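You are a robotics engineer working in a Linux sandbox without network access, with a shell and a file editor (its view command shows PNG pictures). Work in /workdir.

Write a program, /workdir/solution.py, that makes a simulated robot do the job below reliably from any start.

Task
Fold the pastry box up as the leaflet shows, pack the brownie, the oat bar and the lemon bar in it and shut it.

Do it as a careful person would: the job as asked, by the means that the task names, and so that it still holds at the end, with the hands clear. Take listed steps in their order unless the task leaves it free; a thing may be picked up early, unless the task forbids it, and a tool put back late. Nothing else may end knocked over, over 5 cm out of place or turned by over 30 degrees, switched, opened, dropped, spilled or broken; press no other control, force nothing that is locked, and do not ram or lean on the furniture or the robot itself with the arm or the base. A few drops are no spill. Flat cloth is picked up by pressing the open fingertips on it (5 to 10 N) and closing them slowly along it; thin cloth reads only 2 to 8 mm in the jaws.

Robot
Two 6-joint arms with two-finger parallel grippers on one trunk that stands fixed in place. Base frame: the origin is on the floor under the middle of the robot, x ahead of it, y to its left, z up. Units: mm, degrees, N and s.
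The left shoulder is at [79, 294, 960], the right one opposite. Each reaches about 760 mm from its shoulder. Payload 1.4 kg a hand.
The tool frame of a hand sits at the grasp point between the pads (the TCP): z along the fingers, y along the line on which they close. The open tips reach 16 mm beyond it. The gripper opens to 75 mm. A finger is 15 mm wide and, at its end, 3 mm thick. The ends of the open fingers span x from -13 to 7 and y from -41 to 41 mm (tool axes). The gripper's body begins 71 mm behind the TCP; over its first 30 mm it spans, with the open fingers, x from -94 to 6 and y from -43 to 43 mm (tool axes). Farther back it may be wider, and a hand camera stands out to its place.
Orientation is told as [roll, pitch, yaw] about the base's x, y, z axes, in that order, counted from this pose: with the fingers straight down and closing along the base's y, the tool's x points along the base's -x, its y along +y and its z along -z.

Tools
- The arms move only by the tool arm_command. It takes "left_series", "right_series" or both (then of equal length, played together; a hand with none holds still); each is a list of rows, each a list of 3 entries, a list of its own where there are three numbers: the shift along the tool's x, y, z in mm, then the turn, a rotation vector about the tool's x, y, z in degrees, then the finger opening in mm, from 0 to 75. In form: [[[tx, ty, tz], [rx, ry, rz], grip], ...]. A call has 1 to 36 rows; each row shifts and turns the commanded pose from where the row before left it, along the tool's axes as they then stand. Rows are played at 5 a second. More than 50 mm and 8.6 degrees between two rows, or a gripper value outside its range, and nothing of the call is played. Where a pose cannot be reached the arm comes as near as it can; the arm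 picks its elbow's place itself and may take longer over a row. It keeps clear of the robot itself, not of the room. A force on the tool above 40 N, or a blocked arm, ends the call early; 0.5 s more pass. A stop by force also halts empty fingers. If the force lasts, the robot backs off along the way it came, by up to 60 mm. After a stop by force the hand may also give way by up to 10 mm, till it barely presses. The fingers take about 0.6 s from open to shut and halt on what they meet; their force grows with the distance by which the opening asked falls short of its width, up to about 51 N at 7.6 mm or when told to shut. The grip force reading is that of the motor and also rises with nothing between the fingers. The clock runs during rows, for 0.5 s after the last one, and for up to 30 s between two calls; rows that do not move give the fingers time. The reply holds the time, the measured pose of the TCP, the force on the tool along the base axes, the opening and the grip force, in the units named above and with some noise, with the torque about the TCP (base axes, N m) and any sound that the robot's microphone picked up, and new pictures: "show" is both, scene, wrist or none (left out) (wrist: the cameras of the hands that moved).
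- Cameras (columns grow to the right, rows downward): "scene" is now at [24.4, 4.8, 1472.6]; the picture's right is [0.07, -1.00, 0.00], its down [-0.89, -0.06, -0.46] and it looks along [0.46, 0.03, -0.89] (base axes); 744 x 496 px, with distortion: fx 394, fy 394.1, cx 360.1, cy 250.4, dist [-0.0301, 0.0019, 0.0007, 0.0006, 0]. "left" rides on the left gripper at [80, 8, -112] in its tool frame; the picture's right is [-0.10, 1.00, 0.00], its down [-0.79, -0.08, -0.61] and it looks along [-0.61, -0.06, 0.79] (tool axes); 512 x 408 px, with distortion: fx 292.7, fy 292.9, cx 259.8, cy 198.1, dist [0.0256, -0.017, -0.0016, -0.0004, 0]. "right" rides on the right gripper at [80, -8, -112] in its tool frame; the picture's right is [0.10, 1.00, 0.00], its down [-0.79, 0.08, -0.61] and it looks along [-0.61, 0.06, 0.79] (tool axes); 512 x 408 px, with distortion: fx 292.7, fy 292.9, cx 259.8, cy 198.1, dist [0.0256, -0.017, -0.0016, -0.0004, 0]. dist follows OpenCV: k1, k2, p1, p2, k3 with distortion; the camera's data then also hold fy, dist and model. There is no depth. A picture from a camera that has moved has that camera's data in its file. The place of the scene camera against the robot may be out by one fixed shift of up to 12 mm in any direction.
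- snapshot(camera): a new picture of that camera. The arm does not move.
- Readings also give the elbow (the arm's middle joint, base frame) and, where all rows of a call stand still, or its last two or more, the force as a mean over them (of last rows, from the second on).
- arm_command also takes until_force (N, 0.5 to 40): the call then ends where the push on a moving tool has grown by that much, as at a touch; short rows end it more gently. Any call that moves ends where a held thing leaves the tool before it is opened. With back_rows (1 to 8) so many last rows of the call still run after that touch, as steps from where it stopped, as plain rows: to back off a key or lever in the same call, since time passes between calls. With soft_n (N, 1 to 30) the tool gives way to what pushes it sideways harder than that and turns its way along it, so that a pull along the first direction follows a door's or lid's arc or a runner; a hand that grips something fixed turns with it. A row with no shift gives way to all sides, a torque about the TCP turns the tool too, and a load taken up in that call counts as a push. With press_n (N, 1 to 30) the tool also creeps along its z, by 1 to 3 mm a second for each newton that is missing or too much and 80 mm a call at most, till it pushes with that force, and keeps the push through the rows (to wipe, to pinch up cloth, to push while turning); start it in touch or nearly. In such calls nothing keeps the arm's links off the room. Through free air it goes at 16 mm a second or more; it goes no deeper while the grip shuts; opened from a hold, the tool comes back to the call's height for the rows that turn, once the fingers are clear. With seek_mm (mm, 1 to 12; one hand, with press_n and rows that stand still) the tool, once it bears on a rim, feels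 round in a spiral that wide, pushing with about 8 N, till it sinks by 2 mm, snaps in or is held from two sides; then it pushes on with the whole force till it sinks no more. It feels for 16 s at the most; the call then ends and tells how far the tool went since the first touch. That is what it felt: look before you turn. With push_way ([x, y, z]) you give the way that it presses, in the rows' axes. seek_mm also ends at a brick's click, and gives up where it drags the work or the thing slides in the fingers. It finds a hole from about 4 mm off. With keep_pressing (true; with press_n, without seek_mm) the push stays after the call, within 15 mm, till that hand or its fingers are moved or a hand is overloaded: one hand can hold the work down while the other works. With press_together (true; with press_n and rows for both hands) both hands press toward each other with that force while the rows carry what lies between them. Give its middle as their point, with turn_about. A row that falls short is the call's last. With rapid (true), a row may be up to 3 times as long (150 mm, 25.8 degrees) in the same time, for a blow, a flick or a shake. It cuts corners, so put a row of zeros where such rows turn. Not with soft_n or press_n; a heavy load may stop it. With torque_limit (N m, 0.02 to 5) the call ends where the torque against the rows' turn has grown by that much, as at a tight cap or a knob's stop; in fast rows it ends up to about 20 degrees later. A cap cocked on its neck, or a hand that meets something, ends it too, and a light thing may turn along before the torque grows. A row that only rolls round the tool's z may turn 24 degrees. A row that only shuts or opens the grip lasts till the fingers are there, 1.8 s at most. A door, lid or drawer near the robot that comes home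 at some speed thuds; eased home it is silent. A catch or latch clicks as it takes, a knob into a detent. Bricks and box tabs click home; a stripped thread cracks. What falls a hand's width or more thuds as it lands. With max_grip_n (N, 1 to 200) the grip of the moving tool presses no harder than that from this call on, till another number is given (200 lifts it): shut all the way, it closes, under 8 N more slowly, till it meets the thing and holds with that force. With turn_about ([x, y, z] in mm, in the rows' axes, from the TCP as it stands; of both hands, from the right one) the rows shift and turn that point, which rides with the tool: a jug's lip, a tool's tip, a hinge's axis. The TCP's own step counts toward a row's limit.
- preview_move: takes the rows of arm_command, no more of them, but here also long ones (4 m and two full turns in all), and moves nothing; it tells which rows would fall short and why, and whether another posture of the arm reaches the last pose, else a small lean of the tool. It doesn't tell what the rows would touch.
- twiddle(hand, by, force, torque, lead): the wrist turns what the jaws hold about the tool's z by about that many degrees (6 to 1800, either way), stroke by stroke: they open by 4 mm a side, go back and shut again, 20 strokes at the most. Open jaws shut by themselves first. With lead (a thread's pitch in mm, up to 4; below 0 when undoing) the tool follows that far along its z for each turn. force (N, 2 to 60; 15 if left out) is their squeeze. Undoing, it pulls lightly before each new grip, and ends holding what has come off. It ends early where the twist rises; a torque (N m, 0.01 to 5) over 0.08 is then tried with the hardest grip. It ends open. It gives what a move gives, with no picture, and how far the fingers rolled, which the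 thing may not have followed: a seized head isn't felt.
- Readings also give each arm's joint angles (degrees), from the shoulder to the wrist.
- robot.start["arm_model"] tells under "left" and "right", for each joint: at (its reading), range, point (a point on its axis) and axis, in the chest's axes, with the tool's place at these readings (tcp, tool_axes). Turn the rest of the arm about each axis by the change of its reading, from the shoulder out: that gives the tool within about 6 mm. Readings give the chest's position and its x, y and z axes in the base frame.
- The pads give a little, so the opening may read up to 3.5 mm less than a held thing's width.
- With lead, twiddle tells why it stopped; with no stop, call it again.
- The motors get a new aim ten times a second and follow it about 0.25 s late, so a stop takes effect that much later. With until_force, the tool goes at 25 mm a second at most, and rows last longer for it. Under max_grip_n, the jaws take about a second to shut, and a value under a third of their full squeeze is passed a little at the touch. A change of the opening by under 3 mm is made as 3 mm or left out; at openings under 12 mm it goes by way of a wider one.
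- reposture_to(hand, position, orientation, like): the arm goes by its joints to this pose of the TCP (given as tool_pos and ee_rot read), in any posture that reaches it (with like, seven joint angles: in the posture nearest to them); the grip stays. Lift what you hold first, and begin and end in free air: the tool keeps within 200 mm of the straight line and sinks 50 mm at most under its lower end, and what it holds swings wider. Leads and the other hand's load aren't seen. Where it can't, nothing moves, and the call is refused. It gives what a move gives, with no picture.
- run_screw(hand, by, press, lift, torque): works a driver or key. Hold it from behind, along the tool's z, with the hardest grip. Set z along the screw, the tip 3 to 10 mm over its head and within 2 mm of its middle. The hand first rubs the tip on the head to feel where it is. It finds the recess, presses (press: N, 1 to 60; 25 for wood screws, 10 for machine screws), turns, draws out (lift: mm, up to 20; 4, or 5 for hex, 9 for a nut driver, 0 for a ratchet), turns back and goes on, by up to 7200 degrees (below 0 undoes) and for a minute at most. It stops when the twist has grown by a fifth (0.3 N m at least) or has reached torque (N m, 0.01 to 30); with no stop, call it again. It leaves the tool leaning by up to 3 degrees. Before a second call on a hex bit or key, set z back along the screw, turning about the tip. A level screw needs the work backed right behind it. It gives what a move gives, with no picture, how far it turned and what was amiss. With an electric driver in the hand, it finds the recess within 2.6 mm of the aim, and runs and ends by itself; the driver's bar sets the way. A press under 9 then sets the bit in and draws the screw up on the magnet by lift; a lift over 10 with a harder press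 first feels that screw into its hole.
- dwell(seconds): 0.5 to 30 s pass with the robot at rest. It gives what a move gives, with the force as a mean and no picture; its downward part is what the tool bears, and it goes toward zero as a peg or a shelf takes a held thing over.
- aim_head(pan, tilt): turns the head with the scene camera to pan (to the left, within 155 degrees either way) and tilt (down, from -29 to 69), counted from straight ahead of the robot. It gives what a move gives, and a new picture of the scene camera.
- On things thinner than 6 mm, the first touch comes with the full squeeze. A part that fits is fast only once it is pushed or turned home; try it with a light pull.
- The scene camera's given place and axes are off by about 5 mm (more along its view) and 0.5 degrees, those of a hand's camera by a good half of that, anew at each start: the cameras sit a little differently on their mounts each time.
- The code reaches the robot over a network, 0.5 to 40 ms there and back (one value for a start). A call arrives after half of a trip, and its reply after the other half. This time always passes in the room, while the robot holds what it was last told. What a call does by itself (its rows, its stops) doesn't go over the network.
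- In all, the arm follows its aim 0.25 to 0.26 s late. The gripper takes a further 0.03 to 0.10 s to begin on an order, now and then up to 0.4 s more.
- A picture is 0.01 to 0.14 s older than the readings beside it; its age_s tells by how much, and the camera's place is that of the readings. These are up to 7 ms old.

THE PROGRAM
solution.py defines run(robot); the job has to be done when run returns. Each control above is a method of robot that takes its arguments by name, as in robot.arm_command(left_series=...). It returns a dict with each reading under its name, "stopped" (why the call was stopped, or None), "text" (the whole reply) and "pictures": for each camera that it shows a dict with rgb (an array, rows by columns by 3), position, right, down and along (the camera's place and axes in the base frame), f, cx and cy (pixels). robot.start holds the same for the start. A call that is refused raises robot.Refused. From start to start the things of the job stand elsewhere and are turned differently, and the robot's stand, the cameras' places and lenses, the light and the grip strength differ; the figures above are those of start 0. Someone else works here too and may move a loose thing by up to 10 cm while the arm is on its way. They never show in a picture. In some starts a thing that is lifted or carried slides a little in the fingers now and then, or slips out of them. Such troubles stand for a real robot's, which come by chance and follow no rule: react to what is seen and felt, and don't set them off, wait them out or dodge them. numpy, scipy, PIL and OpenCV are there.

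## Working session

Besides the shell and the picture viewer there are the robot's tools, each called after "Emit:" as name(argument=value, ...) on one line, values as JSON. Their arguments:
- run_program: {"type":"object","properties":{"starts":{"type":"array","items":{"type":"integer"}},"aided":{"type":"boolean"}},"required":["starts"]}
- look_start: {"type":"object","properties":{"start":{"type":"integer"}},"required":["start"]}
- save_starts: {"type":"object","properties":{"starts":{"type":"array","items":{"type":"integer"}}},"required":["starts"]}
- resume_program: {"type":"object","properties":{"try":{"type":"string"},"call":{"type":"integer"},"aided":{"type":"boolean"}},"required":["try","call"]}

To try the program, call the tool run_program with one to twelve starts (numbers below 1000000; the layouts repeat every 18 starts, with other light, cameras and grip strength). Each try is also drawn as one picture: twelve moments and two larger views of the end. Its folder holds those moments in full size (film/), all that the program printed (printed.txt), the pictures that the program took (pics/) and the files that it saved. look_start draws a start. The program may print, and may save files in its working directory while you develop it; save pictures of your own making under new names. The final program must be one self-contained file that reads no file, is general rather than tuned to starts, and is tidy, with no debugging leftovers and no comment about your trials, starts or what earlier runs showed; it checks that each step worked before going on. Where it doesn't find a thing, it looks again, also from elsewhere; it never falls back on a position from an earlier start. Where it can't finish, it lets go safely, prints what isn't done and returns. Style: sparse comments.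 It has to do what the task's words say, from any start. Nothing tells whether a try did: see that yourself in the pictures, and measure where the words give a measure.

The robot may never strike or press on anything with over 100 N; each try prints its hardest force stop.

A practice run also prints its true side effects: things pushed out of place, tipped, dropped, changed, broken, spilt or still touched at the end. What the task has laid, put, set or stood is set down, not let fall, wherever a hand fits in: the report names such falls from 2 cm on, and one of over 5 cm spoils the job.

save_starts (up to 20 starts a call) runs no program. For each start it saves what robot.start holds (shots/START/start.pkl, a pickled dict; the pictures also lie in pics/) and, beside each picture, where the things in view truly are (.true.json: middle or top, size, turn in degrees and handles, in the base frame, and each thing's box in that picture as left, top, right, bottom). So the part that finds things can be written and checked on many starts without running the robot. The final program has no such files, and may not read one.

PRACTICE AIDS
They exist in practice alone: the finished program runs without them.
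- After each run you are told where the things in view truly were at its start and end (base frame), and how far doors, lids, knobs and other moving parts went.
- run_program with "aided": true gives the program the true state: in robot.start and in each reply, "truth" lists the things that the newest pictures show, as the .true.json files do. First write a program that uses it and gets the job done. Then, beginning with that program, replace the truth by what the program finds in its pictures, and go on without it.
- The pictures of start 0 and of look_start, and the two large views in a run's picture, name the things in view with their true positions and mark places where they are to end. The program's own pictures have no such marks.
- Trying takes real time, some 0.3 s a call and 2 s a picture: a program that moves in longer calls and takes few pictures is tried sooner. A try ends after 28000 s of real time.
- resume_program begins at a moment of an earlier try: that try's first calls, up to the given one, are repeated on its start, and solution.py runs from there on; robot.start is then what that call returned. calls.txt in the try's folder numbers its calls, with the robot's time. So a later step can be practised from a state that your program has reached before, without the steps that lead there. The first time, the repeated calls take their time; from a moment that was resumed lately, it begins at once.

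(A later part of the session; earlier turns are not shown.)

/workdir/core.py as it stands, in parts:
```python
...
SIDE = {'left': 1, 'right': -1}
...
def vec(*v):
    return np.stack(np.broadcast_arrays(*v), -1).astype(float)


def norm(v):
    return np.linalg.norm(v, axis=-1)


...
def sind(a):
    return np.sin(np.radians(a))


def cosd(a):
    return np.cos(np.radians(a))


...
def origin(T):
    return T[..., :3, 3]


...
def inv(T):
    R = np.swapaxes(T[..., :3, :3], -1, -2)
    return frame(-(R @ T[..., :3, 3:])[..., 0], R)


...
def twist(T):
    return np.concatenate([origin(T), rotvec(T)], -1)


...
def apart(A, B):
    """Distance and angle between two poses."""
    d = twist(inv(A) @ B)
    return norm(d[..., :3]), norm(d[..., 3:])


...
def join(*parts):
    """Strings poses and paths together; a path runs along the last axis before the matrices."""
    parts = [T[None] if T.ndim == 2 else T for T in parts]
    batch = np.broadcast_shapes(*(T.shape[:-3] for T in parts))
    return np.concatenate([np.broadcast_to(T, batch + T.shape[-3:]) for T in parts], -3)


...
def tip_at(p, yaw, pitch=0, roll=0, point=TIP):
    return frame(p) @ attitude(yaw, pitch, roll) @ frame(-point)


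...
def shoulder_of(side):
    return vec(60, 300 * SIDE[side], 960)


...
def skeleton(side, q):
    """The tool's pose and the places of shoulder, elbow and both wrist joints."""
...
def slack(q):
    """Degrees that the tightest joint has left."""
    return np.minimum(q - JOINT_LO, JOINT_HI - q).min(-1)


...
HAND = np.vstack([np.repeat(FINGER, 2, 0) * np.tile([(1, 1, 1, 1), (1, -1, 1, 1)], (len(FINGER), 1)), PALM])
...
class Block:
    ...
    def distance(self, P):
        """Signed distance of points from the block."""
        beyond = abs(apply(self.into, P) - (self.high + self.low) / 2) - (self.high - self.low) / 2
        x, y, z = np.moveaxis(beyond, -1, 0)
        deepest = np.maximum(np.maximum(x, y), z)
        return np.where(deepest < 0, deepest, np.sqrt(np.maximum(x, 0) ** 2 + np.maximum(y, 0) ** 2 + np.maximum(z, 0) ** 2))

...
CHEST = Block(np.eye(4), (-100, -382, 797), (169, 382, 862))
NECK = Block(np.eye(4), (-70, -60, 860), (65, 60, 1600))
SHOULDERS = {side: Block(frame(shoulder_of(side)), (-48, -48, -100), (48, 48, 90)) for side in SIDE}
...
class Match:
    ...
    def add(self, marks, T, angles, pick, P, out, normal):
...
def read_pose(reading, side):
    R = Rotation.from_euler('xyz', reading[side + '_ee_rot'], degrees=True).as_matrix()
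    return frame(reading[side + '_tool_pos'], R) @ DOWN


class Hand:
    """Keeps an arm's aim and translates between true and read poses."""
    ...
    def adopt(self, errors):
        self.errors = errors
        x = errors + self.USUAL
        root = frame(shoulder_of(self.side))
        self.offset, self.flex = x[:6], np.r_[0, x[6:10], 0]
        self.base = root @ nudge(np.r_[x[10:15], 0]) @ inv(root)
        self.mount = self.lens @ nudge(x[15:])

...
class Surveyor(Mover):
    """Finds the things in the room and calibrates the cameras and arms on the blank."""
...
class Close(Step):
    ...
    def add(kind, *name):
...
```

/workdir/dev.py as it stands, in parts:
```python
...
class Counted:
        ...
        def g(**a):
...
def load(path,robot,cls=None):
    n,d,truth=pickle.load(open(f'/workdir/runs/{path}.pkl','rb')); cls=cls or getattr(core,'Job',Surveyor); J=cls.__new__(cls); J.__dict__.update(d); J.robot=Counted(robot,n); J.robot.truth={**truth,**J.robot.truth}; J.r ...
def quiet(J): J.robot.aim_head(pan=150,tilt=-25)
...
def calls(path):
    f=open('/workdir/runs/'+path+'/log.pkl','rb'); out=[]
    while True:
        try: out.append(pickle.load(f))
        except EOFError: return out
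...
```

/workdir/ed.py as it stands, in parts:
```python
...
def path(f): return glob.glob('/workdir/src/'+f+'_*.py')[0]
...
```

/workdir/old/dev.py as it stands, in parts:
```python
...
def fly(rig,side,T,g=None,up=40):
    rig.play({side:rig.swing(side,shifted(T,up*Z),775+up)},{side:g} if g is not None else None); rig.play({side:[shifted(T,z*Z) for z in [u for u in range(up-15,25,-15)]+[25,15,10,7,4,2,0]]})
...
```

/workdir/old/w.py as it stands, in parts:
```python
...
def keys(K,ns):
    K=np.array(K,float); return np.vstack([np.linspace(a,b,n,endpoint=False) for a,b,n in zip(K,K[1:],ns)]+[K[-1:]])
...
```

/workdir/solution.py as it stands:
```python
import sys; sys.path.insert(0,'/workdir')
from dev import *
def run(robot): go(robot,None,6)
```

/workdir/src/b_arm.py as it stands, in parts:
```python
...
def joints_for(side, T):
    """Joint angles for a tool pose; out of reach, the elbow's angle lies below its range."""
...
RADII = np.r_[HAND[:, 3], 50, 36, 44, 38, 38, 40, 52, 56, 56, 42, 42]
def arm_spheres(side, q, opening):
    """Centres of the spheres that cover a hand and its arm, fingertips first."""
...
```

```bash
cd /workdir && cat lg.py; cat src/b_arm.py | sed -n 24,116p; python3 - <<'E'
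from dev import *
for n,k,a,r,c in calls('105_start42'):
    if 119<n<134:
        print(n,k,len(a.get('left_series',[])),len(a.get('right_series',[])),*[(np.round(r[s+'_tool_pos']),np.round(r[s+'_joint angles']),np.round(r[s+'_ft_force'])) for s in ('left','right') if s+'_tool_pos' in r], r.get('stopped'))
E
grep -n "" runs/105_start42/calls.txt | sed -n 126,131p | cut -c1-300
```

```text
# lg.py run side first last : readings per call, with lag of the tips behind the command
from dev import *
C=calls(sys.argv[1]); sides=sys.argv[2].split(','); a,b=int(sys.argv[3]),int(sys.argv[4])
for i,(n,k,arg,r,cmd) in enumerate(C):
    if a<=n<=b and 'left_tool_pos' in r:
        s='%d %s'%(n,k[:5] if k!='arm_command' else 'x%d'%max(len(v) for x,v in arg.items() if 'series' in x))
        for side in sides:
            T=read_pose(r,side); c=C[min(i+1,len(C)-1)][4][side]
            s+=' | tip %s lag %s rot %s o %.1f g %.1f F %s'%(apply(T,TIP)-(0,0,740),apply(T,TIP)-apply(c,TIP),rotvec(inv(c)@T),r[side+'_opening'],r[side+'_gripper_force'],np.round(r[side+'_ft_force']))
        print(s,r.get('heard') or '')

def shoulder_of(side):
    return vec(60, 300 * SIDE[side], 960)


def heading(side, p):
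    d = p - shoulder_of(side)
    return atand(d[..., 1], d[..., 0])


def skeleton(side, q):
    """The tool's pose and the places of shoulder, elbow and both wrist joints."""
    s = SIDE[side]
    q0, q1, q2, q3, q4, q5 = np.moveaxis(q, -1, 0)[..., None]
    out = X * cosd(q0) - Y * s * sind(q0)
    across = Y * cosd(q0) + X * s * sind(q0)
    shoulder = shoulder_of(side) + 20 * out
    elbow = shoulder + UPPER * (out * sind(q1) + Z * cosd(q1))
    a = q1 + q2 - FORE_BEND
    wrist = elbow + FORE * (out * sind(a) + Z * cosd(a))
    a = q1 + q2 + q3
    link, x0 = out * sind(a) + Z * cosd(a), out * cosd(a) - Z * sind(a)
    z = link * sind(q4) - s * across * cosd(q4)
    y0 = link * s * cosd(q4) + across * sind(q4)
    x, y = x0 * cosd(q5) - s * y0 * sind(q5), s * x0 * sind(q5) + y0 * cosd(q5)
    knuckle = wrist + 74 * link
    return frame(knuckle + 44 * x + 166.3 * z, np.stack([x, y, z], -1)), (shoulder, elbow, wrist, knuckle, x0, across)


def joints_for(side, T):
    """Joint angles for a tool pose; out of reach, the elbow's angle lies below its range."""
    s = SIDE[side]
    x, z = T[..., :3, 0], T[..., :3, 2]
    w = origin(T) - 44 * x - 166.3 * z - shoulder_of(side)
    az = atand(w[..., 1], w[..., 0])
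    c, n = cosd(az), sind(az)
    x_out, x_across = x[..., 0] * c + x[..., 1] * n, x[..., 1] * c - x[..., 0] * n
    z_out, z_across = z[..., 0] * c + z[..., 1] * n, z[..., 1] * c - z[..., 0] * n
    pitch = wrap(atand(-z[..., 2], z_out) - 90) + 90
    swing = np.degrees(np.arcsin(np.clip(z_across, -1, 1)))
    r, h = np.hypot(w[..., 0], w[..., 1]) - 20 - 74 * cosd(pitch), w[..., 2] + 74 * sind(pitch)
    stretch = (r * r + h * h - UPPER ** 2 - FORE ** 2) / (2 * UPPER * FORE)
    bend = np.degrees(np.arccos(np.clip(stretch, -1, 1)))
    q1 = atand(r, h) - atand(FORE * sind(bend), UPPER + FORE * cosd(bend))
    q2 = bend + FORE_BEND
    roll = atand(x_across * cosd(swing) - (x_out * cosd(pitch) - x[..., 2] * sind(pitch)) * sind(swing),
                 -x_out * sind(pitch) - x[..., 2] * cosd(pitch))
    return vec(-s * az, q1, q2 - 80 * np.maximum(stretch - 1, 0), pitch + 90 - q1 - q2, 90 + s * swing, -s * roll)


def slack(q):
    """Degrees that the tightest joint has left."""
    return np.minimum(q - JOINT_LO, JOINT_HI - q).min(-1)


def gravity_levers(side, q):
    """The weight's torque on each joint, in N m."""
    T, (shoulder, elbow, wrist, knuckle, x0, across) = skeleton(side, q)
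    masses = [(12, (shoulder + elbow) / 2), (10, (elbow + wrist) / 2), (5, knuckle), (9, apply(T, (-40, 0, -105)))]
    pivots = [(shoulder, across), (elbow, across), (wrist, across), (knuckle, -SIDE[side] * x0)]
    torque = np.zeros(q.shape)
    for i, (p, axis) in enumerate(pivots):
        moment = sum(m * (c - p) for m, c in masses[i:])
        torque[..., i + 1] = (moment[..., 0] * axis[..., 1] - moment[..., 1] * axis[..., 0]) / 1000
    return torque


# Spheres (x, y, z, radius) that cover the hand, in the tool frame; a finger's y counts from its pad.
FINGER = np.array([(1.5, 1, 12, 4), (-4, 2, 2, 7), (-1, 3, -12, 8), (-20, 3, -10, 8), (-3, 7, -30, 10), (-22, 7, -27, 10),
                   (-42, 7, -24, 10), (-7, 11, -54, 14), (-40, 11, -52, 14), (-62, 10, -42, 12), (-80, 11, -60, 14)], float)
PALM = np.array([(x, y, -86, 22) for x in (-13, -43, -73) for y in (-23, 23)]
                + [(-43, 0, z, 31) for z in (-110, -140, -170)] + [(-80, 0, -108, 18)]
                + [(10, 0, -125, 9), (35, 0, -125, 9), (60, 0, -125, 9), (87, 8, -121, 15), (87, -8, -121, 15)], float)
HAND = np.vstack([np.repeat(FINGER, 2, 0) * np.tile([(1, 1, 1, 1), (1, -1, 1, 1)], (len(FINGER), 1)), PALM])
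JAW = np.r_[np.tile([0.5, -0.5], len(FINGER)), np.zeros(len(PALM))]
TIPS, FINGERS = 4, 2 * len(FINGER)
RADII = np.r_[HAND[:, 3], 50, 36, 44, 38, 38, 40, 52, 56, 56, 42, 42]


def arm_spheres(side, q, opening):
    """Centres of the spheres that cover a hand and its arm, fingertips first."""
    T, (shoulder, elbow, wrist, knuckle, x0, across) = skeleton(side, q)
    bulge = elbow + 60 * (sind(FORE_BEND) * (wrist - elbow) + cosd(FORE_BEND) * np.cross(wrist - elbow, across)) / FORE
    links = [knuckle - 72 * x0, knuckle] + [wrist + t * (bulge - wrist) for t in (0, 0.18, 0.36, 0.54, 0.74, 0.95)]
    links += [shoulder + t * (elbow - shoulder) for t in (1, 0.72, 0.48)]
    hand = apply(T, HAND[:, :3] + (np.asarray(opening, float)[..., None] * JAW)[..., None] * Y)
    return np.concatenate([hand, np.stack(links, -2)], -2)


def arm_gap(a, b):
    """How far two arms keep from each other."""
    squares = (a * a).sum(-1)[..., None] + (b * b).sum(-1)[..., None, :] - 2 * a @ np.swapaxes(b, -1, -2)
    return (np.sqrt(np.maximum(squares, 0)) - RADII[:, None] - RADII).min((-1, -2))
120 arm_command 3 0 (array([606.,  21., 800.]), array([ 21.,  73.,   0.,  35.,  42.,  57., -44.]), array([ 2., -1., -1.])) (array([ 335., -204.,  944.]), array([19., 16.,  0., 95., 70., 90., -1.]), array([-0.,  0.,  0.])) None
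121 arm_command 20 0 (array([270., 259., 947.]), array([ 10.,  -5.,   0., 116.,  66.,  89.,   2.]), array([ 0., -0., -0.])) (array([ 335., -204.,  944.]), array([19., 16.,  0., 95., 70., 90., -1.]), array([1., 1., 0.])) None
122 arm_command 20 0 (array([ 67., 483., 782.]), array([-80.,   7.,   0., 149.,  22.,  89., -39.]), array([ 0.,  1., -0.])) (array([ 335., -204.,  944.]), array([19., 16.,  0., 95., 70., 90., -1.]), array([ 1., -1.,  0.])) None
123 arm_command 6 0 (array([ 67., 483., 760.]), array([-80.,  12.,   0., 150.,  15.,  89., -39.]), array([ 1.,  1., 13.])) (array([ 335., -204.,  944.]), array([19., 16.,  0., 95., 70., 90., -1.]), array([1., 1., 0.])) None
124 arm_command 6 0 (array([ 67., 483., 760.]), array([-80.,  12.,   0., 150.,  15.,  89., -39.]), array([ 1., -0., 14.])) (array([ 335., -204.,  944.]), array([19., 16.,  0., 95., 70., 90., -1.]), array([ 0.,  0., -0.])) None
125 arm_command 0 14 (array([ 67., 483., 760.]), array([-80.,  12.,   0., 150.,  15.,  89., -39.]), array([ 1.,  1., 14.])) (array([450., 138., 780.]), array([48., 65.,  0., 52., 33., 89., -1.]), array([-3., -3.,  1.])) None
126 arm_command 0 6 (array([ 67., 483., 760.]), array([-80.,  12.,   0., 150.,  15.,  89., -39.]), array([ 1.,  0., 14.])) (array([458., 148., 762.]), array([48., 72.,  0., 44., 35., 89., -1.]), array([-4., -3.,  1.])) None
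127 arm_command 0 6 (array([ 67., 483., 760.]), array([-80.,  12.,   0., 150.,  15.,  89., -39.]), array([ 1.,  0., 12.])) (array([456., 146., 757.]), array([48., 72.,  0., 45., 34., 89., -1.]), array([ 0., -1., 18.])) None
128 snapshot 0 0 None
129 arm_command 6 6 (array([ 67., 483., 760.]), array([-80.,  12.,   0., 150.,  15.,  89., -39.]), array([ 1.,  1., 14.])) (array([456., 143., 756.]), array([48., 72.,  0., 45., 34., 89., -1.]), array([-2.,  1., 20.])) None
130 arm_command 6 6 (array([ 67., 483., 760.]), array([-80.,  12.,   0., 150.,  16.,  89., -39.]), array([ 1.,  2., 14.])) (array([455., 139., 754.]), array([48., 69.,  0., 50., 30., 89., -1.]), array([ 1.,  8., 15.])) None
131 arm_command 6 6 (array([ 67., 482., 760.]), array([-80.,  12.,   0., 150.,  16.,  89., -39.]), array([ 0.,  1., 14.])) (array([453., 135., 753.]), array([48., 68.,  0., 54., 29., 89., -1.]), array([ 1.,  6., 16.])) None
132 arm_command 6 6 (array([ 67., 482., 760.]), array([-80.,  13.,   0., 150.,  16.,  89., -39.]), array([ 2.,  0., 15.])) (array([452., 132., 753.]), array([47., 66.,  0., 56., 27., 88., -1.]), array([ 3., 10., 15.])) None
133 arm_command 6 6 (array([ 67., 481., 760.]), array([-80.,  13.,   0., 150.,  16.,  89., -39.]), array([ 2.,  1., 14.])) (array([449., 128., 753.]), array([47., 65.,  0., 60., 25., 88., -1.]), array([ 2., 10., 16.])) None
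126:126 302.2 s arm_command
127:127 303.9 s arm_command
128:128 303.9 s snapshot
129:129 305.0 s arm_command
130:130 305.7 s arm_command
131:131 306.6 s arm_command
```

```bash
cd /workdir && sed -n 1,8p src/b_arm.py; grep -n "CHEST =\|NECK =\|SHOULDERS =\|^CHEST\|^NECK\|^SHOULDERS" -A1 src/*.py | cut -c1-220; python3 - <<'E'
from dev import *
C=calls('105_start42')
for i,(n,k,a,r,c) in enumerate(C):
    if (122<n<141 or 176<n<190) and k=='arm_command':
        T=C[i+1][4]['left']; q=joints_for('left',T); S=arm_spheres('left',q,0)
        Tr=C[i+1][4]['right']
        print(n,origin(T),q,'|',np.delete(r['left_joint angles'],2),[(B.distance(S[:-3])-RADII[:-3]).min().round() for B in (CHEST,NECK,SHOULDERS['left'])], origin(Tr)-r['right_tool_pos'])
E
```

```text
# ---------------------------------------------------------------- the arms

DOWN = np.diag([-1.0, 1, -1, 1])
JOINT_LO = vec(-148, -88, 25, -88, 2, -118)
JOINT_HI = vec(173, 118, 175, 88, 178, 118)
JOINT_GIVE = vec(0.3, 0.19, 0.24, 3.0, 3.3, 4.0)  # degrees for each N m
UPPER, FORE, FORE_BEND = 264.0, math.hypot(245, 60), atand(60, 245)
TIP = vec(1.5, 0, 16)
src/c_box.py:184:CHEST = Block(np.eye(4), (-100, -382, 797), (169, 382, 862))
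src/c_box.py:185:NECK = Block(np.eye(4), (-70, -60, 860), (65, 60, 1600))
src/c_box.py:186:SHOULDERS = {side: Block(frame(shoulder_of(side)), (-48, -48, -100), (48, 48, 90)) for side in SIDE}
src/c_box.py-187-TABLE_SIZE = vec(1100, 700)
123 [ 67.2 483.3 758.1] [-79.7  13.  150.3  14.7  89.2 -39.3] | [-79.7  12.4 150.3  15.3  89.3 -39.2] [np.float64(23.0), np.float64(323.0), np.float64(54.0)] [ 0.1 -0.1  0.7]
124 [ 71.9 485.4 755.3] [-79.8  13.4 150.6  13.2  87.8 -39.3] | [-79.6  12.5 150.2  15.4  89.3 -39.1] [np.float64(22.0), np.float64(324.0), np.float64(55.0)] [ 0.1 -0.1  0.7]
125 [ 71.9 485.4 755.3] [-79.8  13.4 150.6  13.2  87.8 -39.3] | [-79.6  12.5 150.2  15.4  89.3 -39.1] [np.float64(22.0), np.float64(324.0), np.float64(55.0)] [0.6 0.5 0.7]
126 [ 71.9 485.4 755.3] [-79.8  13.4 150.6  13.2  87.8 -39.3] | [-79.6  12.5 150.2  15.4  89.3 -39.1] [np.float64(22.0), np.float64(324.0), np.float64(55.0)] [ 0.6  0.4 -2.1]
127 [ 71.9 485.4 755.3] [-79.8  13.4 150.6  13.2  87.8 -39.3] | [-79.6  12.5 150.2  15.4  89.3 -39.1] [np.float64(22.0), np.float64(324.0), np.float64(55.0)] [-13.8 -16.2 -21.7]
129 [ 96.5 480.2 754.3] [-75.4  13.1 151.   12.8  84.1 -38.3] | [-79.6  12.5 150.2  15.4  89.3 -39.1] [np.float64(22.0), np.float64(321.0), np.float64(55.0)] [-33.9 -60.7 -27. ]
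130 [118.5 473.8 754. ] [-69.7  12.8 151.4  12.3  82.6 -37.9] | [-79.6  12.5 150.2  15.5  89.3 -39.1] [np.float64(23.0), np.float64(317.0), np.float64(57.0)] [ -57.7 -106.4  -29.3]
131 [148.4 465.  754.1] [-63.2  12.5 151.6  11.2  79.4 -37.2] | [-79.6  12.5 150.2  15.5  89.3 -39.1] [np.float64(25.0), np.float64(312.0), np.float64(59.0)] [ -77.5 -141.5  -28.9]
132 [169.2 456.6 754.1] [-56.4  12.4 151.6  10.4  79.4 -37.3] | [-79.6  12.6 150.2  15.6  89.2 -39.1] [np.float64(27.0), np.float64(306.0), np.float64(61.0)] [ -93.8 -167.4  -27.8]
133 [194.4 447.4 754.4] [-48.6  12.7 151.    9.3  79.7 -37.6] | [-79.6  12.6 150.2  15.7  89.2 -39.1] [np.float64(30.0), np.float64(299.0), np.float64(64.0)] [-105.  -191.3  -25.6]
134 [216.3 436.6 754.5] [-41.9  13.3 150.    8.7  79.9 -37.9] | [-79.6  12.6 150.2  15.8  89.1 -39.1] [np.float64(31.0), np.float64(293.0), np.float64(65.0)] [-116.  -208.4  -24.1]
135 [238.8 423.9 754.8] [-35.2  14.2 148.6   8.4  80.1 -38.2] | [-79.6  12.6 150.2  15.8  89.  -39.1] [np.float64(31.0), np.float64(287.0), np.float64(67.0)] [-126.9 -225.2  -23.4]
136 [261.6 409.5 755.1] [-28.7  15.4 146.7   8.2  80.4 -38.6] | [-79.6  12.6 150.2  15.9  88.9 -39.1] [np.float64(28.0), np.float64(281.0), np.float64(73.0)] [-138.4 -241.2  -21.5]
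137 [261.6 409.5 755.1] [-28.7  15.4 146.7   8.2  80.4 -38.6] | [-79.6  12.6 150.2  15.9  88.9 -39.1] [np.float64(28.0), np.float64(281.0), np.float64(73.0)] [-138.3 -241.2  -21.5]
138 [261.6 409.5 755.1] [-28.7  15.4 146.7   8.2  80.4 -38.6] | [-79.6  12.6 150.2  15.9  88.9 -39.1] [np.float64(28.0), np.float64(281.0), np.float64(73.0)] [-138.3 -241.2  -21.5]
139 [261.6 409.5 755.1] [-28.7  15.4 146.7   8.2  80.4 -38.6] | [-79.6  12.6 150.2  15.9  88.9 -39.1] [np.float64(28.0), np.float64(281.0), np.float64(73.0)] [-138.3 -241.2  -21.5]
140 [261.6 409.5 755.1] [-28.7  15.4 146.7   8.2  80.4 -38.6] | [-79.6  12.6 150.2  15.9  88.9 -39.1] [np.float64(28.0), np.float64(281.0), np.float64(73.0)] [-138.3 -241.2  -21.5]
177 [243.4 409.7 753.2] [-27.6  15.8 147.   11.1  84.6 -39.2] | [-34.   13.7 149.1  15.7  88.9 -39. ] [np.float64(27.0), np.float64(281.0), np.float64(67.0)] [ -7.6 -32.7 -12.4]
178 [285.9 391.4 753.5] [-20.6  18.1 143.2   9.3  82.5 -39.5] | [-34.   13.7 149.1  15.7  88.9 -39. ] [np.float64(24.0), np.float64(276.0), np.float64(87.0)] [ -8.1 -57.2 -10.2]
179 [322.9 369.7 754.2] [-14.2  20.7 138.8   8.7  81.5 -40. ] | [-34.   13.7 149.1  15.7  88.8 -39. ] [np.float64(41.0), np.float64(270.0), np.float64(111.0)] [-10.7 -92.7  -6. ]
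180 [349.6 347.4 753.8] [ -8.4  23.7 134.   10.2  81.7 -40.6] | [-34.   13.7 149.1  15.7  88.8 -39. ] [np.float64(65.0), np.float64(266.0), np.float64(134.0)] [  -9.4 -109.    -4.7]
181 [375.9 323.3 753.3] [ -3.2  27.  128.4  12.1  81.9 -41.2] | [-34.   13.7 149.1  15.7  88.8 -39. ] [np.float64(95.0), np.float64(262.0), np.float64(154.0)] [  -7.7 -125.1   -3.5]
182 [397.5 301.8 752.9] [  0.7  30.1 123.1  14.2  82.1 -41.6] | [-34.   13.7 149.1  15.7  88.8 -39. ] [np.float64(121.0), np.float64(258.0), np.float64(164.0)] [  -6.  -138.6   -2.7]
183 [418.7 279.  752.2] [  4.4  33.4 117.3  16.5  82.2 -42. ] | [-34.   13.7 149.1  15.7  88.8 -39. ] [np.float64(147.0), np.float64(256.0), np.float64(174.0)] [  -4.4 -151.8   -2. ]
184 [439.7 255.2 751.6] [  7.8  36.9 110.9  19.3  82.4 -42.4] | [-34.   13.7 149.1  15.7  88.8 -39. ] [np.float64(173.0), np.float64(253.0), np.float64(178.0)] [  -1.7 -164.8   -1.4]
185 [439.7 255.2 751.1] [  7.8  37.  110.9  19.2  82.4 -42.4] | [-34.   13.7 149.1  15.8  88.7 -39. ] [np.float64(173.0), np.float64(253.0), np.float64(178.0)] [  -1.9 -164.7   -1.1]
186 [439.7 255.2 750.6] [  7.8  37.1 110.9  19.1  82.4 -42.4] | [-34.   13.7 149.1  15.8  88.7 -39. ] [np.float64(173.0), np.float64(254.0), np.float64(178.0)] [  -2.4 -155.3   -1.4]
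187 [439.8 255.2 750.2] [  7.8  37.2 110.9  19.   82.4 -42.4] | [-34.   13.7 149.1  15.8  88.7 -39. ] [np.float64(173.0), np.float64(254.0), np.float64(178.0)] [  -2.8 -151.    -1.6]
188 [439.8 255.2 749.6] [  7.8  37.2 111.   18.9  82.4 -42.4] | [-34.   13.7 149.1  15.8  88.7 -39. ] [np.float64(173.0), np.float64(254.0), np.float64(178.0)] [  -2.8 -150.9   -1.6]
189 [393.4 285.2 756.6] [  6.9  36.1 111.6  30.4  88.7 -42. ] | [-34.6  13.4 149.8  21.5  91.8 -38.4] [np.float64(143.0), np.float64(254.0), np.float64(178.0)] [   8.5 -110.6    5.5]
```

```bash
cd /workdir && cat > t9.py <<'E'
from dev import *
import glob
rows=[]
for d in sorted(glob.glob('runs/*/log.pkl')):
    name=d.split('/')[1]
    if int(name[:3])<75: continue
    try: C=calls(name)
    except Exception: continue
    for i,(n,k,a,r,c) in enumerate(C[:-1]):
        if k!='arm_command' or r.get('stopped') or not C[i+1][4]: continue
        for side in SIDE:
            if side+'_series' not in a: continue
            T=read_pose(r,side); cmd=C[i+1][4][side]; q=np.delete(r[side+'_joint angles'],2); qc=joints_for(side,cmd)
            S=arm_spheres(side,joints_for(side,T),r[side+'_opening']); g=CHEST.distance(S[:-3])-RADII[:-3]
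            F=norm(r[side+'_ft_force']); d=apart(T,cmd)[0]
            held=(d>8+1.5*F and F<16 and np.abs(r[side+'_ft_force'][:2]).max()<4)
            rows.append((name,n,side,held,d,F,g,q,S))
pickle.dump(rows,open('held.pkl','wb'))
G=np.array([r[6] for r in rows]); H=np.array([r[3] for r in rows])
print(len(rows),H.sum())
for j in range(G.shape[1]):
    m=(G.argmin(1)==j)&(G[:,j]<45)
    if m.any(): print(j,(HAND[j] if j<len(HAND) else 'link'),'free',np.sort(G[m&~H,j])[:12].round(),'held',np.unique(G[m&H,j].round()))
print([(r[0],r[1],r[2],round(r[4]),round(r[5]),r[6].argmin(),round(r[6].min())) for r in rows if r[3] and r[6].min()>=45][:30])
E
python3 t9.py
```

```text
14845 142
0 [ 1.5  1.  12.   4. ] free [23. 23. 28. 31. 31. 32. 36. 40. 41.] held []
1 [ 1.5 -1.  12.   4. ] free [40. 41. 41. 41. 42. 45.] held []
2 [-4.  2.  2.  7.] free [24. 27. 34. 34. 36. 41.] held []
3 [-4. -2.  2.  7.] free [45.] held []
4 [ -1.   3. -12.   8.] free [27. 27. 28. 31. 32. 35. 36. 37. 38. 39. 39. 40.] held []
5 [ -1.  -3. -12.   8.] free [21. 28. 29. 41. 42. 43. 44. 45. 45.] held []
8 [ -3.   7. -30.  10.] free [37. 40. 42. 43. 45.] held []
9 [ -3.  -7. -30.  10.] free [17. 20. 24. 25. 29. 31. 37. 40. 40. 42. 43.] held []
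14 [ -7.  11. -54.  14.] free [14. 14. 15. 16. 18. 20. 20. 24. 29. 32. 34. 35.] held []
15 [ -7. -11. -54.  14.] free [15. 15. 16. 16. 17. 17. 18. 18. 18. 18. 19. 19.] held []
17 [-40. -11. -52.  14.] free [41.] held []
18 [-62.  10. -42.  12.] free [27. 39.] held []
19 [-62. -10. -42.  12.] free [31.] held []
20 [-80.  11. -60.  14.] free [18. 25. 27. 34. 39. 40. 41. 42. 43.] held []
21 [-80. -11. -60.  14.] free [17. 20. 21. 27. 28. 30. 36. 36. 37. 39. 39. 41.] held []
22 [-13. -23. -86.  22.] free [16. 16. 16. 17. 17. 17. 17. 18. 18. 18. 18. 18.] held [-1.  0.  8.  9. 19. 20. 36.]
23 [-13.  23. -86.  22.] free [21. 21. 31. 44. 44.] held []
26 [-73. -23. -86.  22.] free [15. 17. 18. 19. 19. 19. 19. 20. 21. 22. 22. 22.] held []
27 [-73.  23. -86.  22.] free [13. 13. 14. 17. 20. 21. 21. 21. 23. 23. 25. 30.] held []
35 [  87.    8. -121.   15.] free [10. 10. 10. 10. 11. 11. 12. 16. 17. 17. 17. 17.] held [38.]
36 [  87.   -8. -121.   15.] free [ 4.  4.  5.  5.  6.  6.  8.  8. 12. 13. 13. 13.] held [22. 23. 33. 34. 35.]
39 link free [31. 31. 32. 32.] held []
[('077_start15', 22, 'right', 141, 1, np.int64(0), 79), ('079_start15', 110, 'right', 17, 6, np.int64(35), 89), ('079_start15', 337, 'left', 17, 5, np.int64(36), 53), ('085_start0', 189, 'right', 25, 10, np.int64(35), 212), ('085_start0', 362, 'left', 16, 5, np.int64(36), 61), ('088_start0', 90, 'left', 38, 15, np.int64(36), 123), ('089_start0', 442, 'left', 30, 9, np.int64(35), 53), ('089_start0', 445, 'left', 30, 11, np.int64(35), 54), ('089_start5', 393, 'left', 17, 4, np.int64(35), 55), ('090_start16', 246, 'right', 22, 7, np.int64(43), 223), ('090_start16', 247, 'right', 22, 9, np.int64(43), 218), ('090_start16', 470, 'right', 51, 10, np.int64(35), 151), ('090_start16', 522, 'left', 25, 7, np.int64(36), 57), ('090_start18',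 190, 'right', 23, 7, np.int64(43), 224), ('090_start18', 193, 'right', 23, 9, np.int64(43), 212), ('090_start18', 194, 'right', 23, 9, np.int64(43), 213), ('090_start18', 195, 'right', 24, 9, np.int64(43), 213), ('090_start18', 210, 'right', 24, 9, np.int64(35), 51), ('090_start18', 214, 'right', 36, 9, np.int64(35), 84), ('090_start18', 459, 'right', 46, 10, np.int64(35), 179), ('090_start18', 482, 'left', 20, 7, np.int64(35), 70), ('090_start21', 200, 'right', 28, 11, np.int64(44), 196), ('090_start21', 201, 'right', 28, 13, np.int64(44), 200), ('090_start21', 202, 'right', 27, 12, np.int64(44), 204), ('090_start21', 232, 'right', 25, 8, np.int64(44), 207), ('090_start21', 506, 'left', 20, 8, np.int64(35), 66), ('090_start23', 136, 'left', 30, 14, np.int64(36), 80), ('090_start23', 204, 'right', 26, 8, np.int64(35), 222), ('090_start23', 261, 'right', 35, 9, np.int64(35), 169), ('090_start23', 264, 'right', 32, 8, np.int64(35), 140)]
```

```bash
cd /workdir && cat > t9.py <<'E'
from dev import *
rows=pickle.load(open('held.pkl','rb'))
last=None
for r in rows:
    if r[3] and r[4]>33:
        key=(r[0],r[2],tuple(np.round(r[7]/3)))
        if key!=last: print(r[0],r[1],r[2],round(r[4]),round(r[5]),r[7],r[6].argmin(),round(r[6].min()))
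        last=key
print('free with q2>146'); seen=set()
for r in rows:
    if r[7][2]>146 and r[8][0,2]<790 and r[4]<8:
        key=(r[2],)+tuple(np.round(r[7]/12))
        if key not in seen: print(r[0],r[1],r[2],round(r[4]),round(r[5]),r[7],r[8][0],r[6].argmin(),round(r[6].min()))
        seen.add(key)
E
python3 t9.py | cut -c1-130 | head -70
```

```text
077_start15 22 right 141 1 [ 66.9 -35.9 144.5  39.  116.6  -2.2] 0 79
088_start0 90 left 38 15 [ 36.7  40.3 121.1  -3.6 131.2 -35.8] 36 123
090_start16 470 right 51 10 [37.1 44.4 99.6  2.2 88.2  1.1] 35 151
090_start18 214 right 36 9 [63.4 65.4 62.2 10.4 89.7 -2.1] 35 84
090_start18 459 right 46 10 [39.6 53.8 81.  15.  89.6 -2.1] 35 179
090_start23 261 right 35 9 [41.7 54.3 79.4 15.3 90.2  1.8] 35 169
090_start23 283 right 35 13 [50.7 60.4 63.1 40.8 91.6  1.2] 35 118
090_start25 265 left 44 7 [36.2 51.3 93.2 -2.6 87.4  3.1] 36 179
090_start25 270 left 42 7 [ 28.4  35.7 125.7 -18.9  87.5   2.8] 36 113
090_start25 273 left 40 9 [ 26.8  27.5 144.1 -29.1  87.3   2.8] 36 53
090_start25 274 left 40 6 [ 26.3  25.  149.3 -31.7  87.    2.3] 36 35
094_start36 922 left 35 10 [ 44.3  31.4 134.8 -39.3  97.4  49. ] 36 46
105_start37 146 left 42 16 [ 12.9  47.5 104.1  72.9  90.   90.7] 0 61
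105_start38 344 left 65 15 [ 24.5  39.6 136.3 -51.3  99.  -84.9] 39 102
105_start38 566 left 39 11 [ 32.8  22.  150.8 -39.7  92.2  -0.6] 36 47
105_start42 130 left 52 14 [-79.6  12.5 150.2  15.5  89.3 -39.1] 36 23
105_start42 141 left 177 2 [-80.2  12.9 150.5  17.6  94.5 -38.9] 36 23
105_start42 141 right 209 13 [46.8 62.1 64.1 23.  87.3  0. ] 35 166
105_start42 142 left 176 2 [-79.4   5.8 148.2  27.8  94.9 -38.6] 36 49
105_start42 143 right 197 4 [46.5 56.9 70.6 24.5 88.4 -0.4] 35 154
105_start42 146 left 199 1 [-71.4  15.8 142.1  26.6  94.2 -39. ] 36 60
105_start42 150 right 44 2 [48.1 82.2 19.  50.5 88.6 -1.3] 44 156
105_start42 177 left 47 7 [-34.   13.7 149.1  15.7  88.9 -39. ] 22 20
105_start42 189 left 259 1 [-34.6  13.4 149.8  21.5  91.8 -38.4] 22 0
105_start42 189 right 111 11 [ 63.7  65.2  54.7  60.5  88.3 -46.6] 27 57
105_start42 190 left 256 2 [-34.3   6.8 147.   31.   91.8 -38. ] 22 9
105_start42 192 left 243 2 [-61.3 -17.7 124.   76.1  94.7  -4. ] 1 96
105_start42 194 right 116 3 [33.8 34.5 72.  77.1 88.2  5.1] 0 189
105_start42 206 left 46 8 [-33.3  13.4 149.7  15.3  89.1 -38.9] 22 19
105_start42 218 left 258 1 [-33.9  13.2 150.   21.6  91.9 -38.3] 22 -1
105_start42 219 left 255 1 [-33.5   6.4 147.2  31.2  91.9 -37.8] 22 8
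105_start42 220 right 106 2 [ 63.5  63.7  52.9  65.8  86.8 -46.5] 27 55
105_start42 221 left 243 1 [-61.  -17.8 124.8  75.6  94.9  -4.1] 1 92
105_start42 223 right 116 3 [33.9 34.5 72.1 77.2 88.3  5.1] 0 188
105_start42 609 left 73 1 [-46.3   7.5 152.3   1.   77.4 -44.2] 22 54
105_start42 610 left 70 2 [-48.   -1.1 151.5  10.7  77.2 -46. ] 22 50
105_start42 612 left 57 1 [-42.6  -0.7 110.1  61.8  88.9  -0.7] 1 146
105_start42 630 left 71 1 [-46.9   7.5 152.    2.7  74.8 -42.9] 22 50
105_start42 631 left 67 2 [-49.   -1.2 151.2  12.9  74.1 -44.9] 22 47
105_start42 633 left 54 2 [-45.6   0.6 109.2  63.   85.3  -2. ] 1 145
105_start42 651 left 70 1 [-47.    7.6 152.3   2.2  74.9 -43. ] 22 50
105_start42 652 left 68 1 [-49.1  -1.2 151.2  12.7  74.2 -45. ] 22 48
105_start42 654 left 55 2 [-45.3   0.5 109.1  62.7  85.5  -1.8] 1 146
105_start42 672 left 72 2 [-46.6   7.5 152.    2.8  74.9 -42.9] 22 50
105_start42 673 left 67 1 [-48.7  -1.3 151.1  13.2  74.4 -44.8] 22 47
105_start42 675 left 53 1 [-45.    0.  109.5  63.1  85.5  -1.8] 1 144
105_start42 960 right 36 14 [28.2 73.8 38.3 69.6 89.2 45. ] 36 207
105_start65 516 left 34 14 [ 7.4 48.5 88.7 44.8 90.8  1.1] 36 167
free with q2>146
085_start0 197 left 0 2 [ 26.4  15.5 146.3  22.1  89.6 -40.1] [227.6 249.2 750.7] 36 21
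088_start4 203 left 2 1 [-44.3  10.3 150.7   9.6  79.7 -44.9] [212.7 449.9 750.6] 22 34
088_start4 204 left 1 1 [-45.8   1.8 149.1  20.   79.7 -46. ] [205.5 450.9 781.8] 22 35
089_start0 506 left 2 1 [ 25.9  16.3 154.1 -29.2  89.4   0.5] [343.8 160.9 756. ] 36 21
089_start0 507 left 3 2 [ 25.8  23.5 150.6 -32.7  89.4   0.6] [357.8 154.3 738.8] 36 36
089_start5 497 left 2 1 [ 28.1  19.7 148.6 -26.   90.9  -0.7] [358.5 145.6 753.7] 36 38
089_start5 504 left 1 3 [ 28.   10.4 153.5 -22.2  90.6  -1.6] [339.5 156.  775.3] 36 19
090_start16 206 left 1 1 [-61.9  18.5 147.1 -24.9  99.1  12.7] [183.7 620.8 764.7] 36 70
090_start16 207 left 3 5 [-62.1  23.1 147.8 -30.9  99.   12.7] [183.7 622.6 748.4] 36 72
090_start16 209 left 2 1 [-61.9  14.3 146.8 -20.8  98.9  12.9] [177.5 621.6 780.4] 36 70
090_start16 229 left 3 2 [ 31.7  15.  146.4  19.5  91.5 -37.4] [233.9 231.4 751.1] 36 21
090_start16 448 left 5 19 [-25.   15.8 147.   16.5  62.5 101.2] [320.5 286.4 786.4] 27 53
090_start18 400 left 3 3 [ 10.4  15.1 146.2  11.7  79.2 -44.4] [279.3 258.5 744.6] 36 29
090_start18 427 left 5 22 [-23.6   9.5 157.7  10.1  61.6 107.9] [290.3 265.3 785.9] 27 17
090_start18 509 left 4 4 [ 34.3   5.1 147.1  27.6  95.9 -98.2] [277.2 227.7 787.7] 26 15
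090_start18 511 left 4 4 [ 34.3   5.  147.2  27.9  96.  -65. ] [253.4 241.1 787.5] 26 23
090_start18 527 left 2 1 [  7.2   3.  148.2  30.   91.6  87.2] [231.6 238.4 784.9] 14 41
090_start18 528 left 2 4 [  7.2   3.  148.2  30.1  91.6  86.9] [247.9 235.6 784.6] 23 44
090_start21 181 left 1 1 [-92.4  12.4 153.9 -21.   61.7 -42.1] [ 88.6 623.9 775.1] 36 96
090_start21 182 left 2 6 [-92.4  18.1 154.7 -28.   61.5 -42. ] [ 89.4 624.8 757.4] 36 97
090_start23 579 left 4 1 [ 29.3  24.8 146.7 -30.8  91.5   0.2] [368.7 132.9 742.4] 36 48
```

```bash
cd /workdir && cat > t9.py <<'E'
from dev import *
C=calls('105_start42')
for i,(n,k,a,r,c) in enumerate(C):
    if (598<n<610 or 123<n<126 or 171<n<178) and k=='arm_command' and 'left_series' in a:
        T=C[i+1][4]['left']; R=read_pose(r,'left')
        def cl(T):
            S=arm_spheres('left',joints_for('left',T),0); g=CHEST.distance(S[:-3])-RADII[:-3]; h=SHOULDERS['left'].distance(S[:-3])-RADII[:-3]
            return '%s 22:%.0f 26:%.0f 35:%.0f 36:%.0f sh%.0f'%(origin(T),g[22],g[26],g[35],g[36],h.min()),S
        print(n,cl(T)[0],'|',cl(R)[0],np.round(r['left_ft_force']))
print(cl(R)[1][[22,26,35,36]])
import pickle
print(pickle.load(open('shots/6/start.pkl','rb'))['arm_model']['left'].keys())
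E
python3 t9.py | cut -c1-170
```

```text
124 [ 71.9 485.4 755.3] 22:69 26:107 35:34 36:22 sh55 | [ 67.3 482.6 760. ] 22:67 26:106 35:34 36:23 sh54 [ 1. -0. 14.]
172 [204.1 421.8 754.4] 22:22 26:79 35:42 36:27 sh60 | [198.9 423.5 758.6] 22:20 26:76 35:44 36:29 sh60 [-0. -2.  7.]
177 [243.4 409.7 753.2] 22:49 26:107 35:42 36:27 sh67 | [199.1 423.5 758.6] 22:20 26:77 35:44 36:29 sh60 [ 1. -0.  7.]
600 [250.5 419.4 754.8] 22:53 26:109 35:57 36:42 sh82 | [284.7 422.5 759.8] 22:75 26:128 35:63 36:47 sh97 [ 6. -2. 14.]
601 [220.4 432.5 755.5] 22:32 26:85 35:57 36:41 sh76 | [251.3 439.4 759.9] 22:53 26:103 35:65 36:49 sh86 [ 6. -1. 15.]
602 [197.7 441.7 756.1] 22:23 26:70 35:55 36:39 sh73 | [229.5 449.9 760.5] 22:41 26:88 35:63 36:47 sh73 [ 5. -2. 14.]
603 [171.1 443.1 756. ] 22:18 26:54 35:47 36:31 sh64 | [215.7 456.  760.4] 22:37 26:81 35:63 36:47 sh68 [ 7. -3. 16.]
604 [126.1 416.  756.5] 22:-4 26:16 35:13 36:-2 sh31 | [215.4 456.2 760.2] 22:37 26:81 35:63 36:47 sh69 [ 6. -3. 16.]
605 [120.  411.2 756.7] 22:-8 26:11 35:10 36:-3 sh28 | [214.9 456.5 760.2] 22:37 26:81 35:62 36:46 sh69 [ 5. -2. 18.]
606 [120.  411.2 756.7] 22:-8 26:11 35:10 36:-3 sh28 | [214.  456.8 760.1] 22:37 26:80 35:62 36:46 sh68 [ 5. -2. 18.]
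607 [120.  411.2 756.7] 22:-8 26:11 35:10 36:-3 sh28 | [213.8 456.9 760.1] 22:37 26:80 35:62 36:46 sh69 [ 5. -2. 19.]
608 [120.  411.2 756.7] 22:-8 26:11 35:10 36:-3 sh28 | [213.8 456.9 760.1] 22:37 26:80 35:62 36:46 sh69 [ 5. -2. 18.]
609 [165.4 449.  767.4] 22:20 26:47 35:37 36:22 sh43 | [234.3 473.3 772.6] 22:54 26:96 35:76 36:60 sh69 [ 0.  0. -0.]
[[214.1 443.1 854.9]
 [269.6 442.1 877.7]
 [107.8 472.7 851.8]
 [108.  456.8 850.4]]
dict_keys(['at', 'range', 'point', 'axis', 'slides', 'tcp', 'tool_axes'])
```

```bash
cd /workdir && ls runs/075*/ ; head -c 1500 runs/075*/printed.txt; grep -l preview_move old/* *.py runs/075*/* 2>/dev/null | head
```

```text
calls.txt
film
film.png
pics
printed.txt
probe.pkl
solution.py
old/dev.py
runs/075_start15/calls.txt
runs/075_start15/solution.py
```

```bash
cd /workdir && cat runs/075*/solution.py; python3 -c "
import pickle; d=pickle.load(open('runs/075_start15/probe.pkl','rb')); print(len(d)); print(str(d[0])[-900:])"
```

```text
import sys; sys.path.insert(0,'/workdir')
from dev import *
def run(robot):
    J=Surveyor(Counted(robot)); rng=np.random.default_rng(1); out=[]
    for h in J.hands.values(): h.adopt(-Hand.USUAL)
    def preview(side,Ts):
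        way=join(J.hands[side].command,*Ts); rows=[[list(d[:3]),list(d[3:]),30.] for d in twist(inv(way[:-1])@way[1:])]
        return robot.preview_move(**{side+'_series':rows})
    def cands(side,n,lo,hi):
        p=rng.uniform(lo,hi,(n,3)); T=tip_at(p,heading(side,p)+rng.uniform(-110,110,n),rng.uniform(-35,70,n),rng.uniform(-62,62,n))
        q=joints_for(side,T); ok=slack(q)>8; return T[ok],q[ok]
    try:
        J.fly('left',tip_at(vec(250,380,950),15),30); J.fly('right',tip_at(vec(260,-330,1000),20),30)
        for what in ('chest','hand'):
            side='left' if what=='chest' else 'right'
            if what=='hand': J.fly('left',tip_at(vec(380,90,880),-40,15),0)
            T,q=cands(side,60000,(185,0,745),(420,380,860)) if what=='chest' else cands(side,60000,(300,-120,790),(520,140,930))
            S=arm_spheres(side,q,30); cg=(CHEST.distance(S[:,:-3])-RADII[:-3]); O=J.spheres(OTHER[side])
            g=cg.min(1) if what=='chest' else arm_gap(S,O)
            keep=(g>-12)&(g<45)&(arm_gap(S,O)>100) if what=='chest' else (g>0)&(g<65)&(cg.min(1)>60)
            n=0
            for t,qq,gg,c in zip(T[keep],q[keep],g[keep],cg[keep]):
                pre=(move(70,0,110) if what=='chest' else move(-20,-130,40))@t
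                if slack(joints_for(side,pre))<5: continue
                q0=joints_for(side,J.hands[side].command); mid=skeleton(side,q0+np.linspace(0,1,7)[1:,None]*(joints_for(side,pre)-q0))[0]
                r=preview(side,[mid,line(pre,t,25)]); out.append((what,gg,int(c.argmin()),t,6+len(line(pre,t,25)),{k:v for k,v in r.items() if k!='pictures'})); n+=1
                if n>=130: break
    finally:
        pickle.dump(out,open('probe.pkl','wb')); quiet(J)
260
('chest', np.float64(11.803559624590633), 1, array([[-7.05768074e-01,  6.58879322e-01, -2.60325690e-01,
         1.99528189e+02],
       [ 6.82058743e-01,  7.31295254e-01,  1.76715550e-03,
         1.99812557e+02],
       [ 1.91539284e-01, -1.76310211e-01, -9.65519245e-01,
         8.12984626e+02],
       [ 0.00000000e+00,  0.00000000e+00,  0.00000000e+00,
         1.00000000e+00]]), 12, {'stopped': None, 'text': 'every row is in reach', 'every row is in reach': ''})
```

```bash
cd /workdir && python3 -c "
import pickle; d=pickle.load(open('runs/075_start15/probe.pkl','rb')); print([x[5] for x in d if x[1]<0][:2])" | cut -c1-900
cat > solution.py <<'E'
import sys; sys.path.insert(0,'/workdir')
from dev import *
def run(robot):
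    J=Surveyor(Counted(robot)); rng=np.random.default_rng(1); out=[]; side='left'
    for h in J.hands.values(): h.adopt(-Hand.USUAL)
    def preview(side,Ts):
        way=join(J.hands[side].command,*Ts); rows=[[list(d[:3]),list(d[3:]),0.] for d in twist(inv(way[:-1])@way[1:])]
        return robot.preview_move(**{side+'_series':rows})
    J.fly('left',tip_at(vec(300,460,930),15),0); J.fly('right',tip_at(vec(260,-330,1000),20),30)
    while len(out)<330:
        b=rng.uniform(-60,110); u=vec(cosd(b),sind(b),0); r=np.linspace(290,130,29)
        p=shoulder_of(side)*(1,1,0)+r[:,None]*u+rng.choice([744,744,770,800])*Z
        T=tip_at(p,b+rng.uniform(-90,90),rng.uniform(-15,45),rng.uniform(-25,25)*(rng.random()<0.5))
        q=joints_for(side,T); S=arm_spheres(side,q,0); g=(CHEST.distance(S[:,:-3])-RADII[:-3]).min(1)
        n=np.cumprod((slack(q)>2)).sum()
        if n<20 or g[0]<50 or g[n-1]>30: continue
        q0=joints_for(side,J.hands[side].command); mid=skeleton(side,q0+np.linspace(0,1,7)[1:-1,None]*(q[0]-q0))[0]
        r=preview(side,[mid,T[:n]]); out.append((T[:n],r['text']))
    pickle.dump(out,open('probe.pkl','wb')); quiet(J)
E
```

```text
[{'stopped': None, 'text': 'every row is in reach', 'every row is in reach': ''}, {'stopped': None, 'text': 'every row is in reach', 'every row is in reach': ''}]
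```

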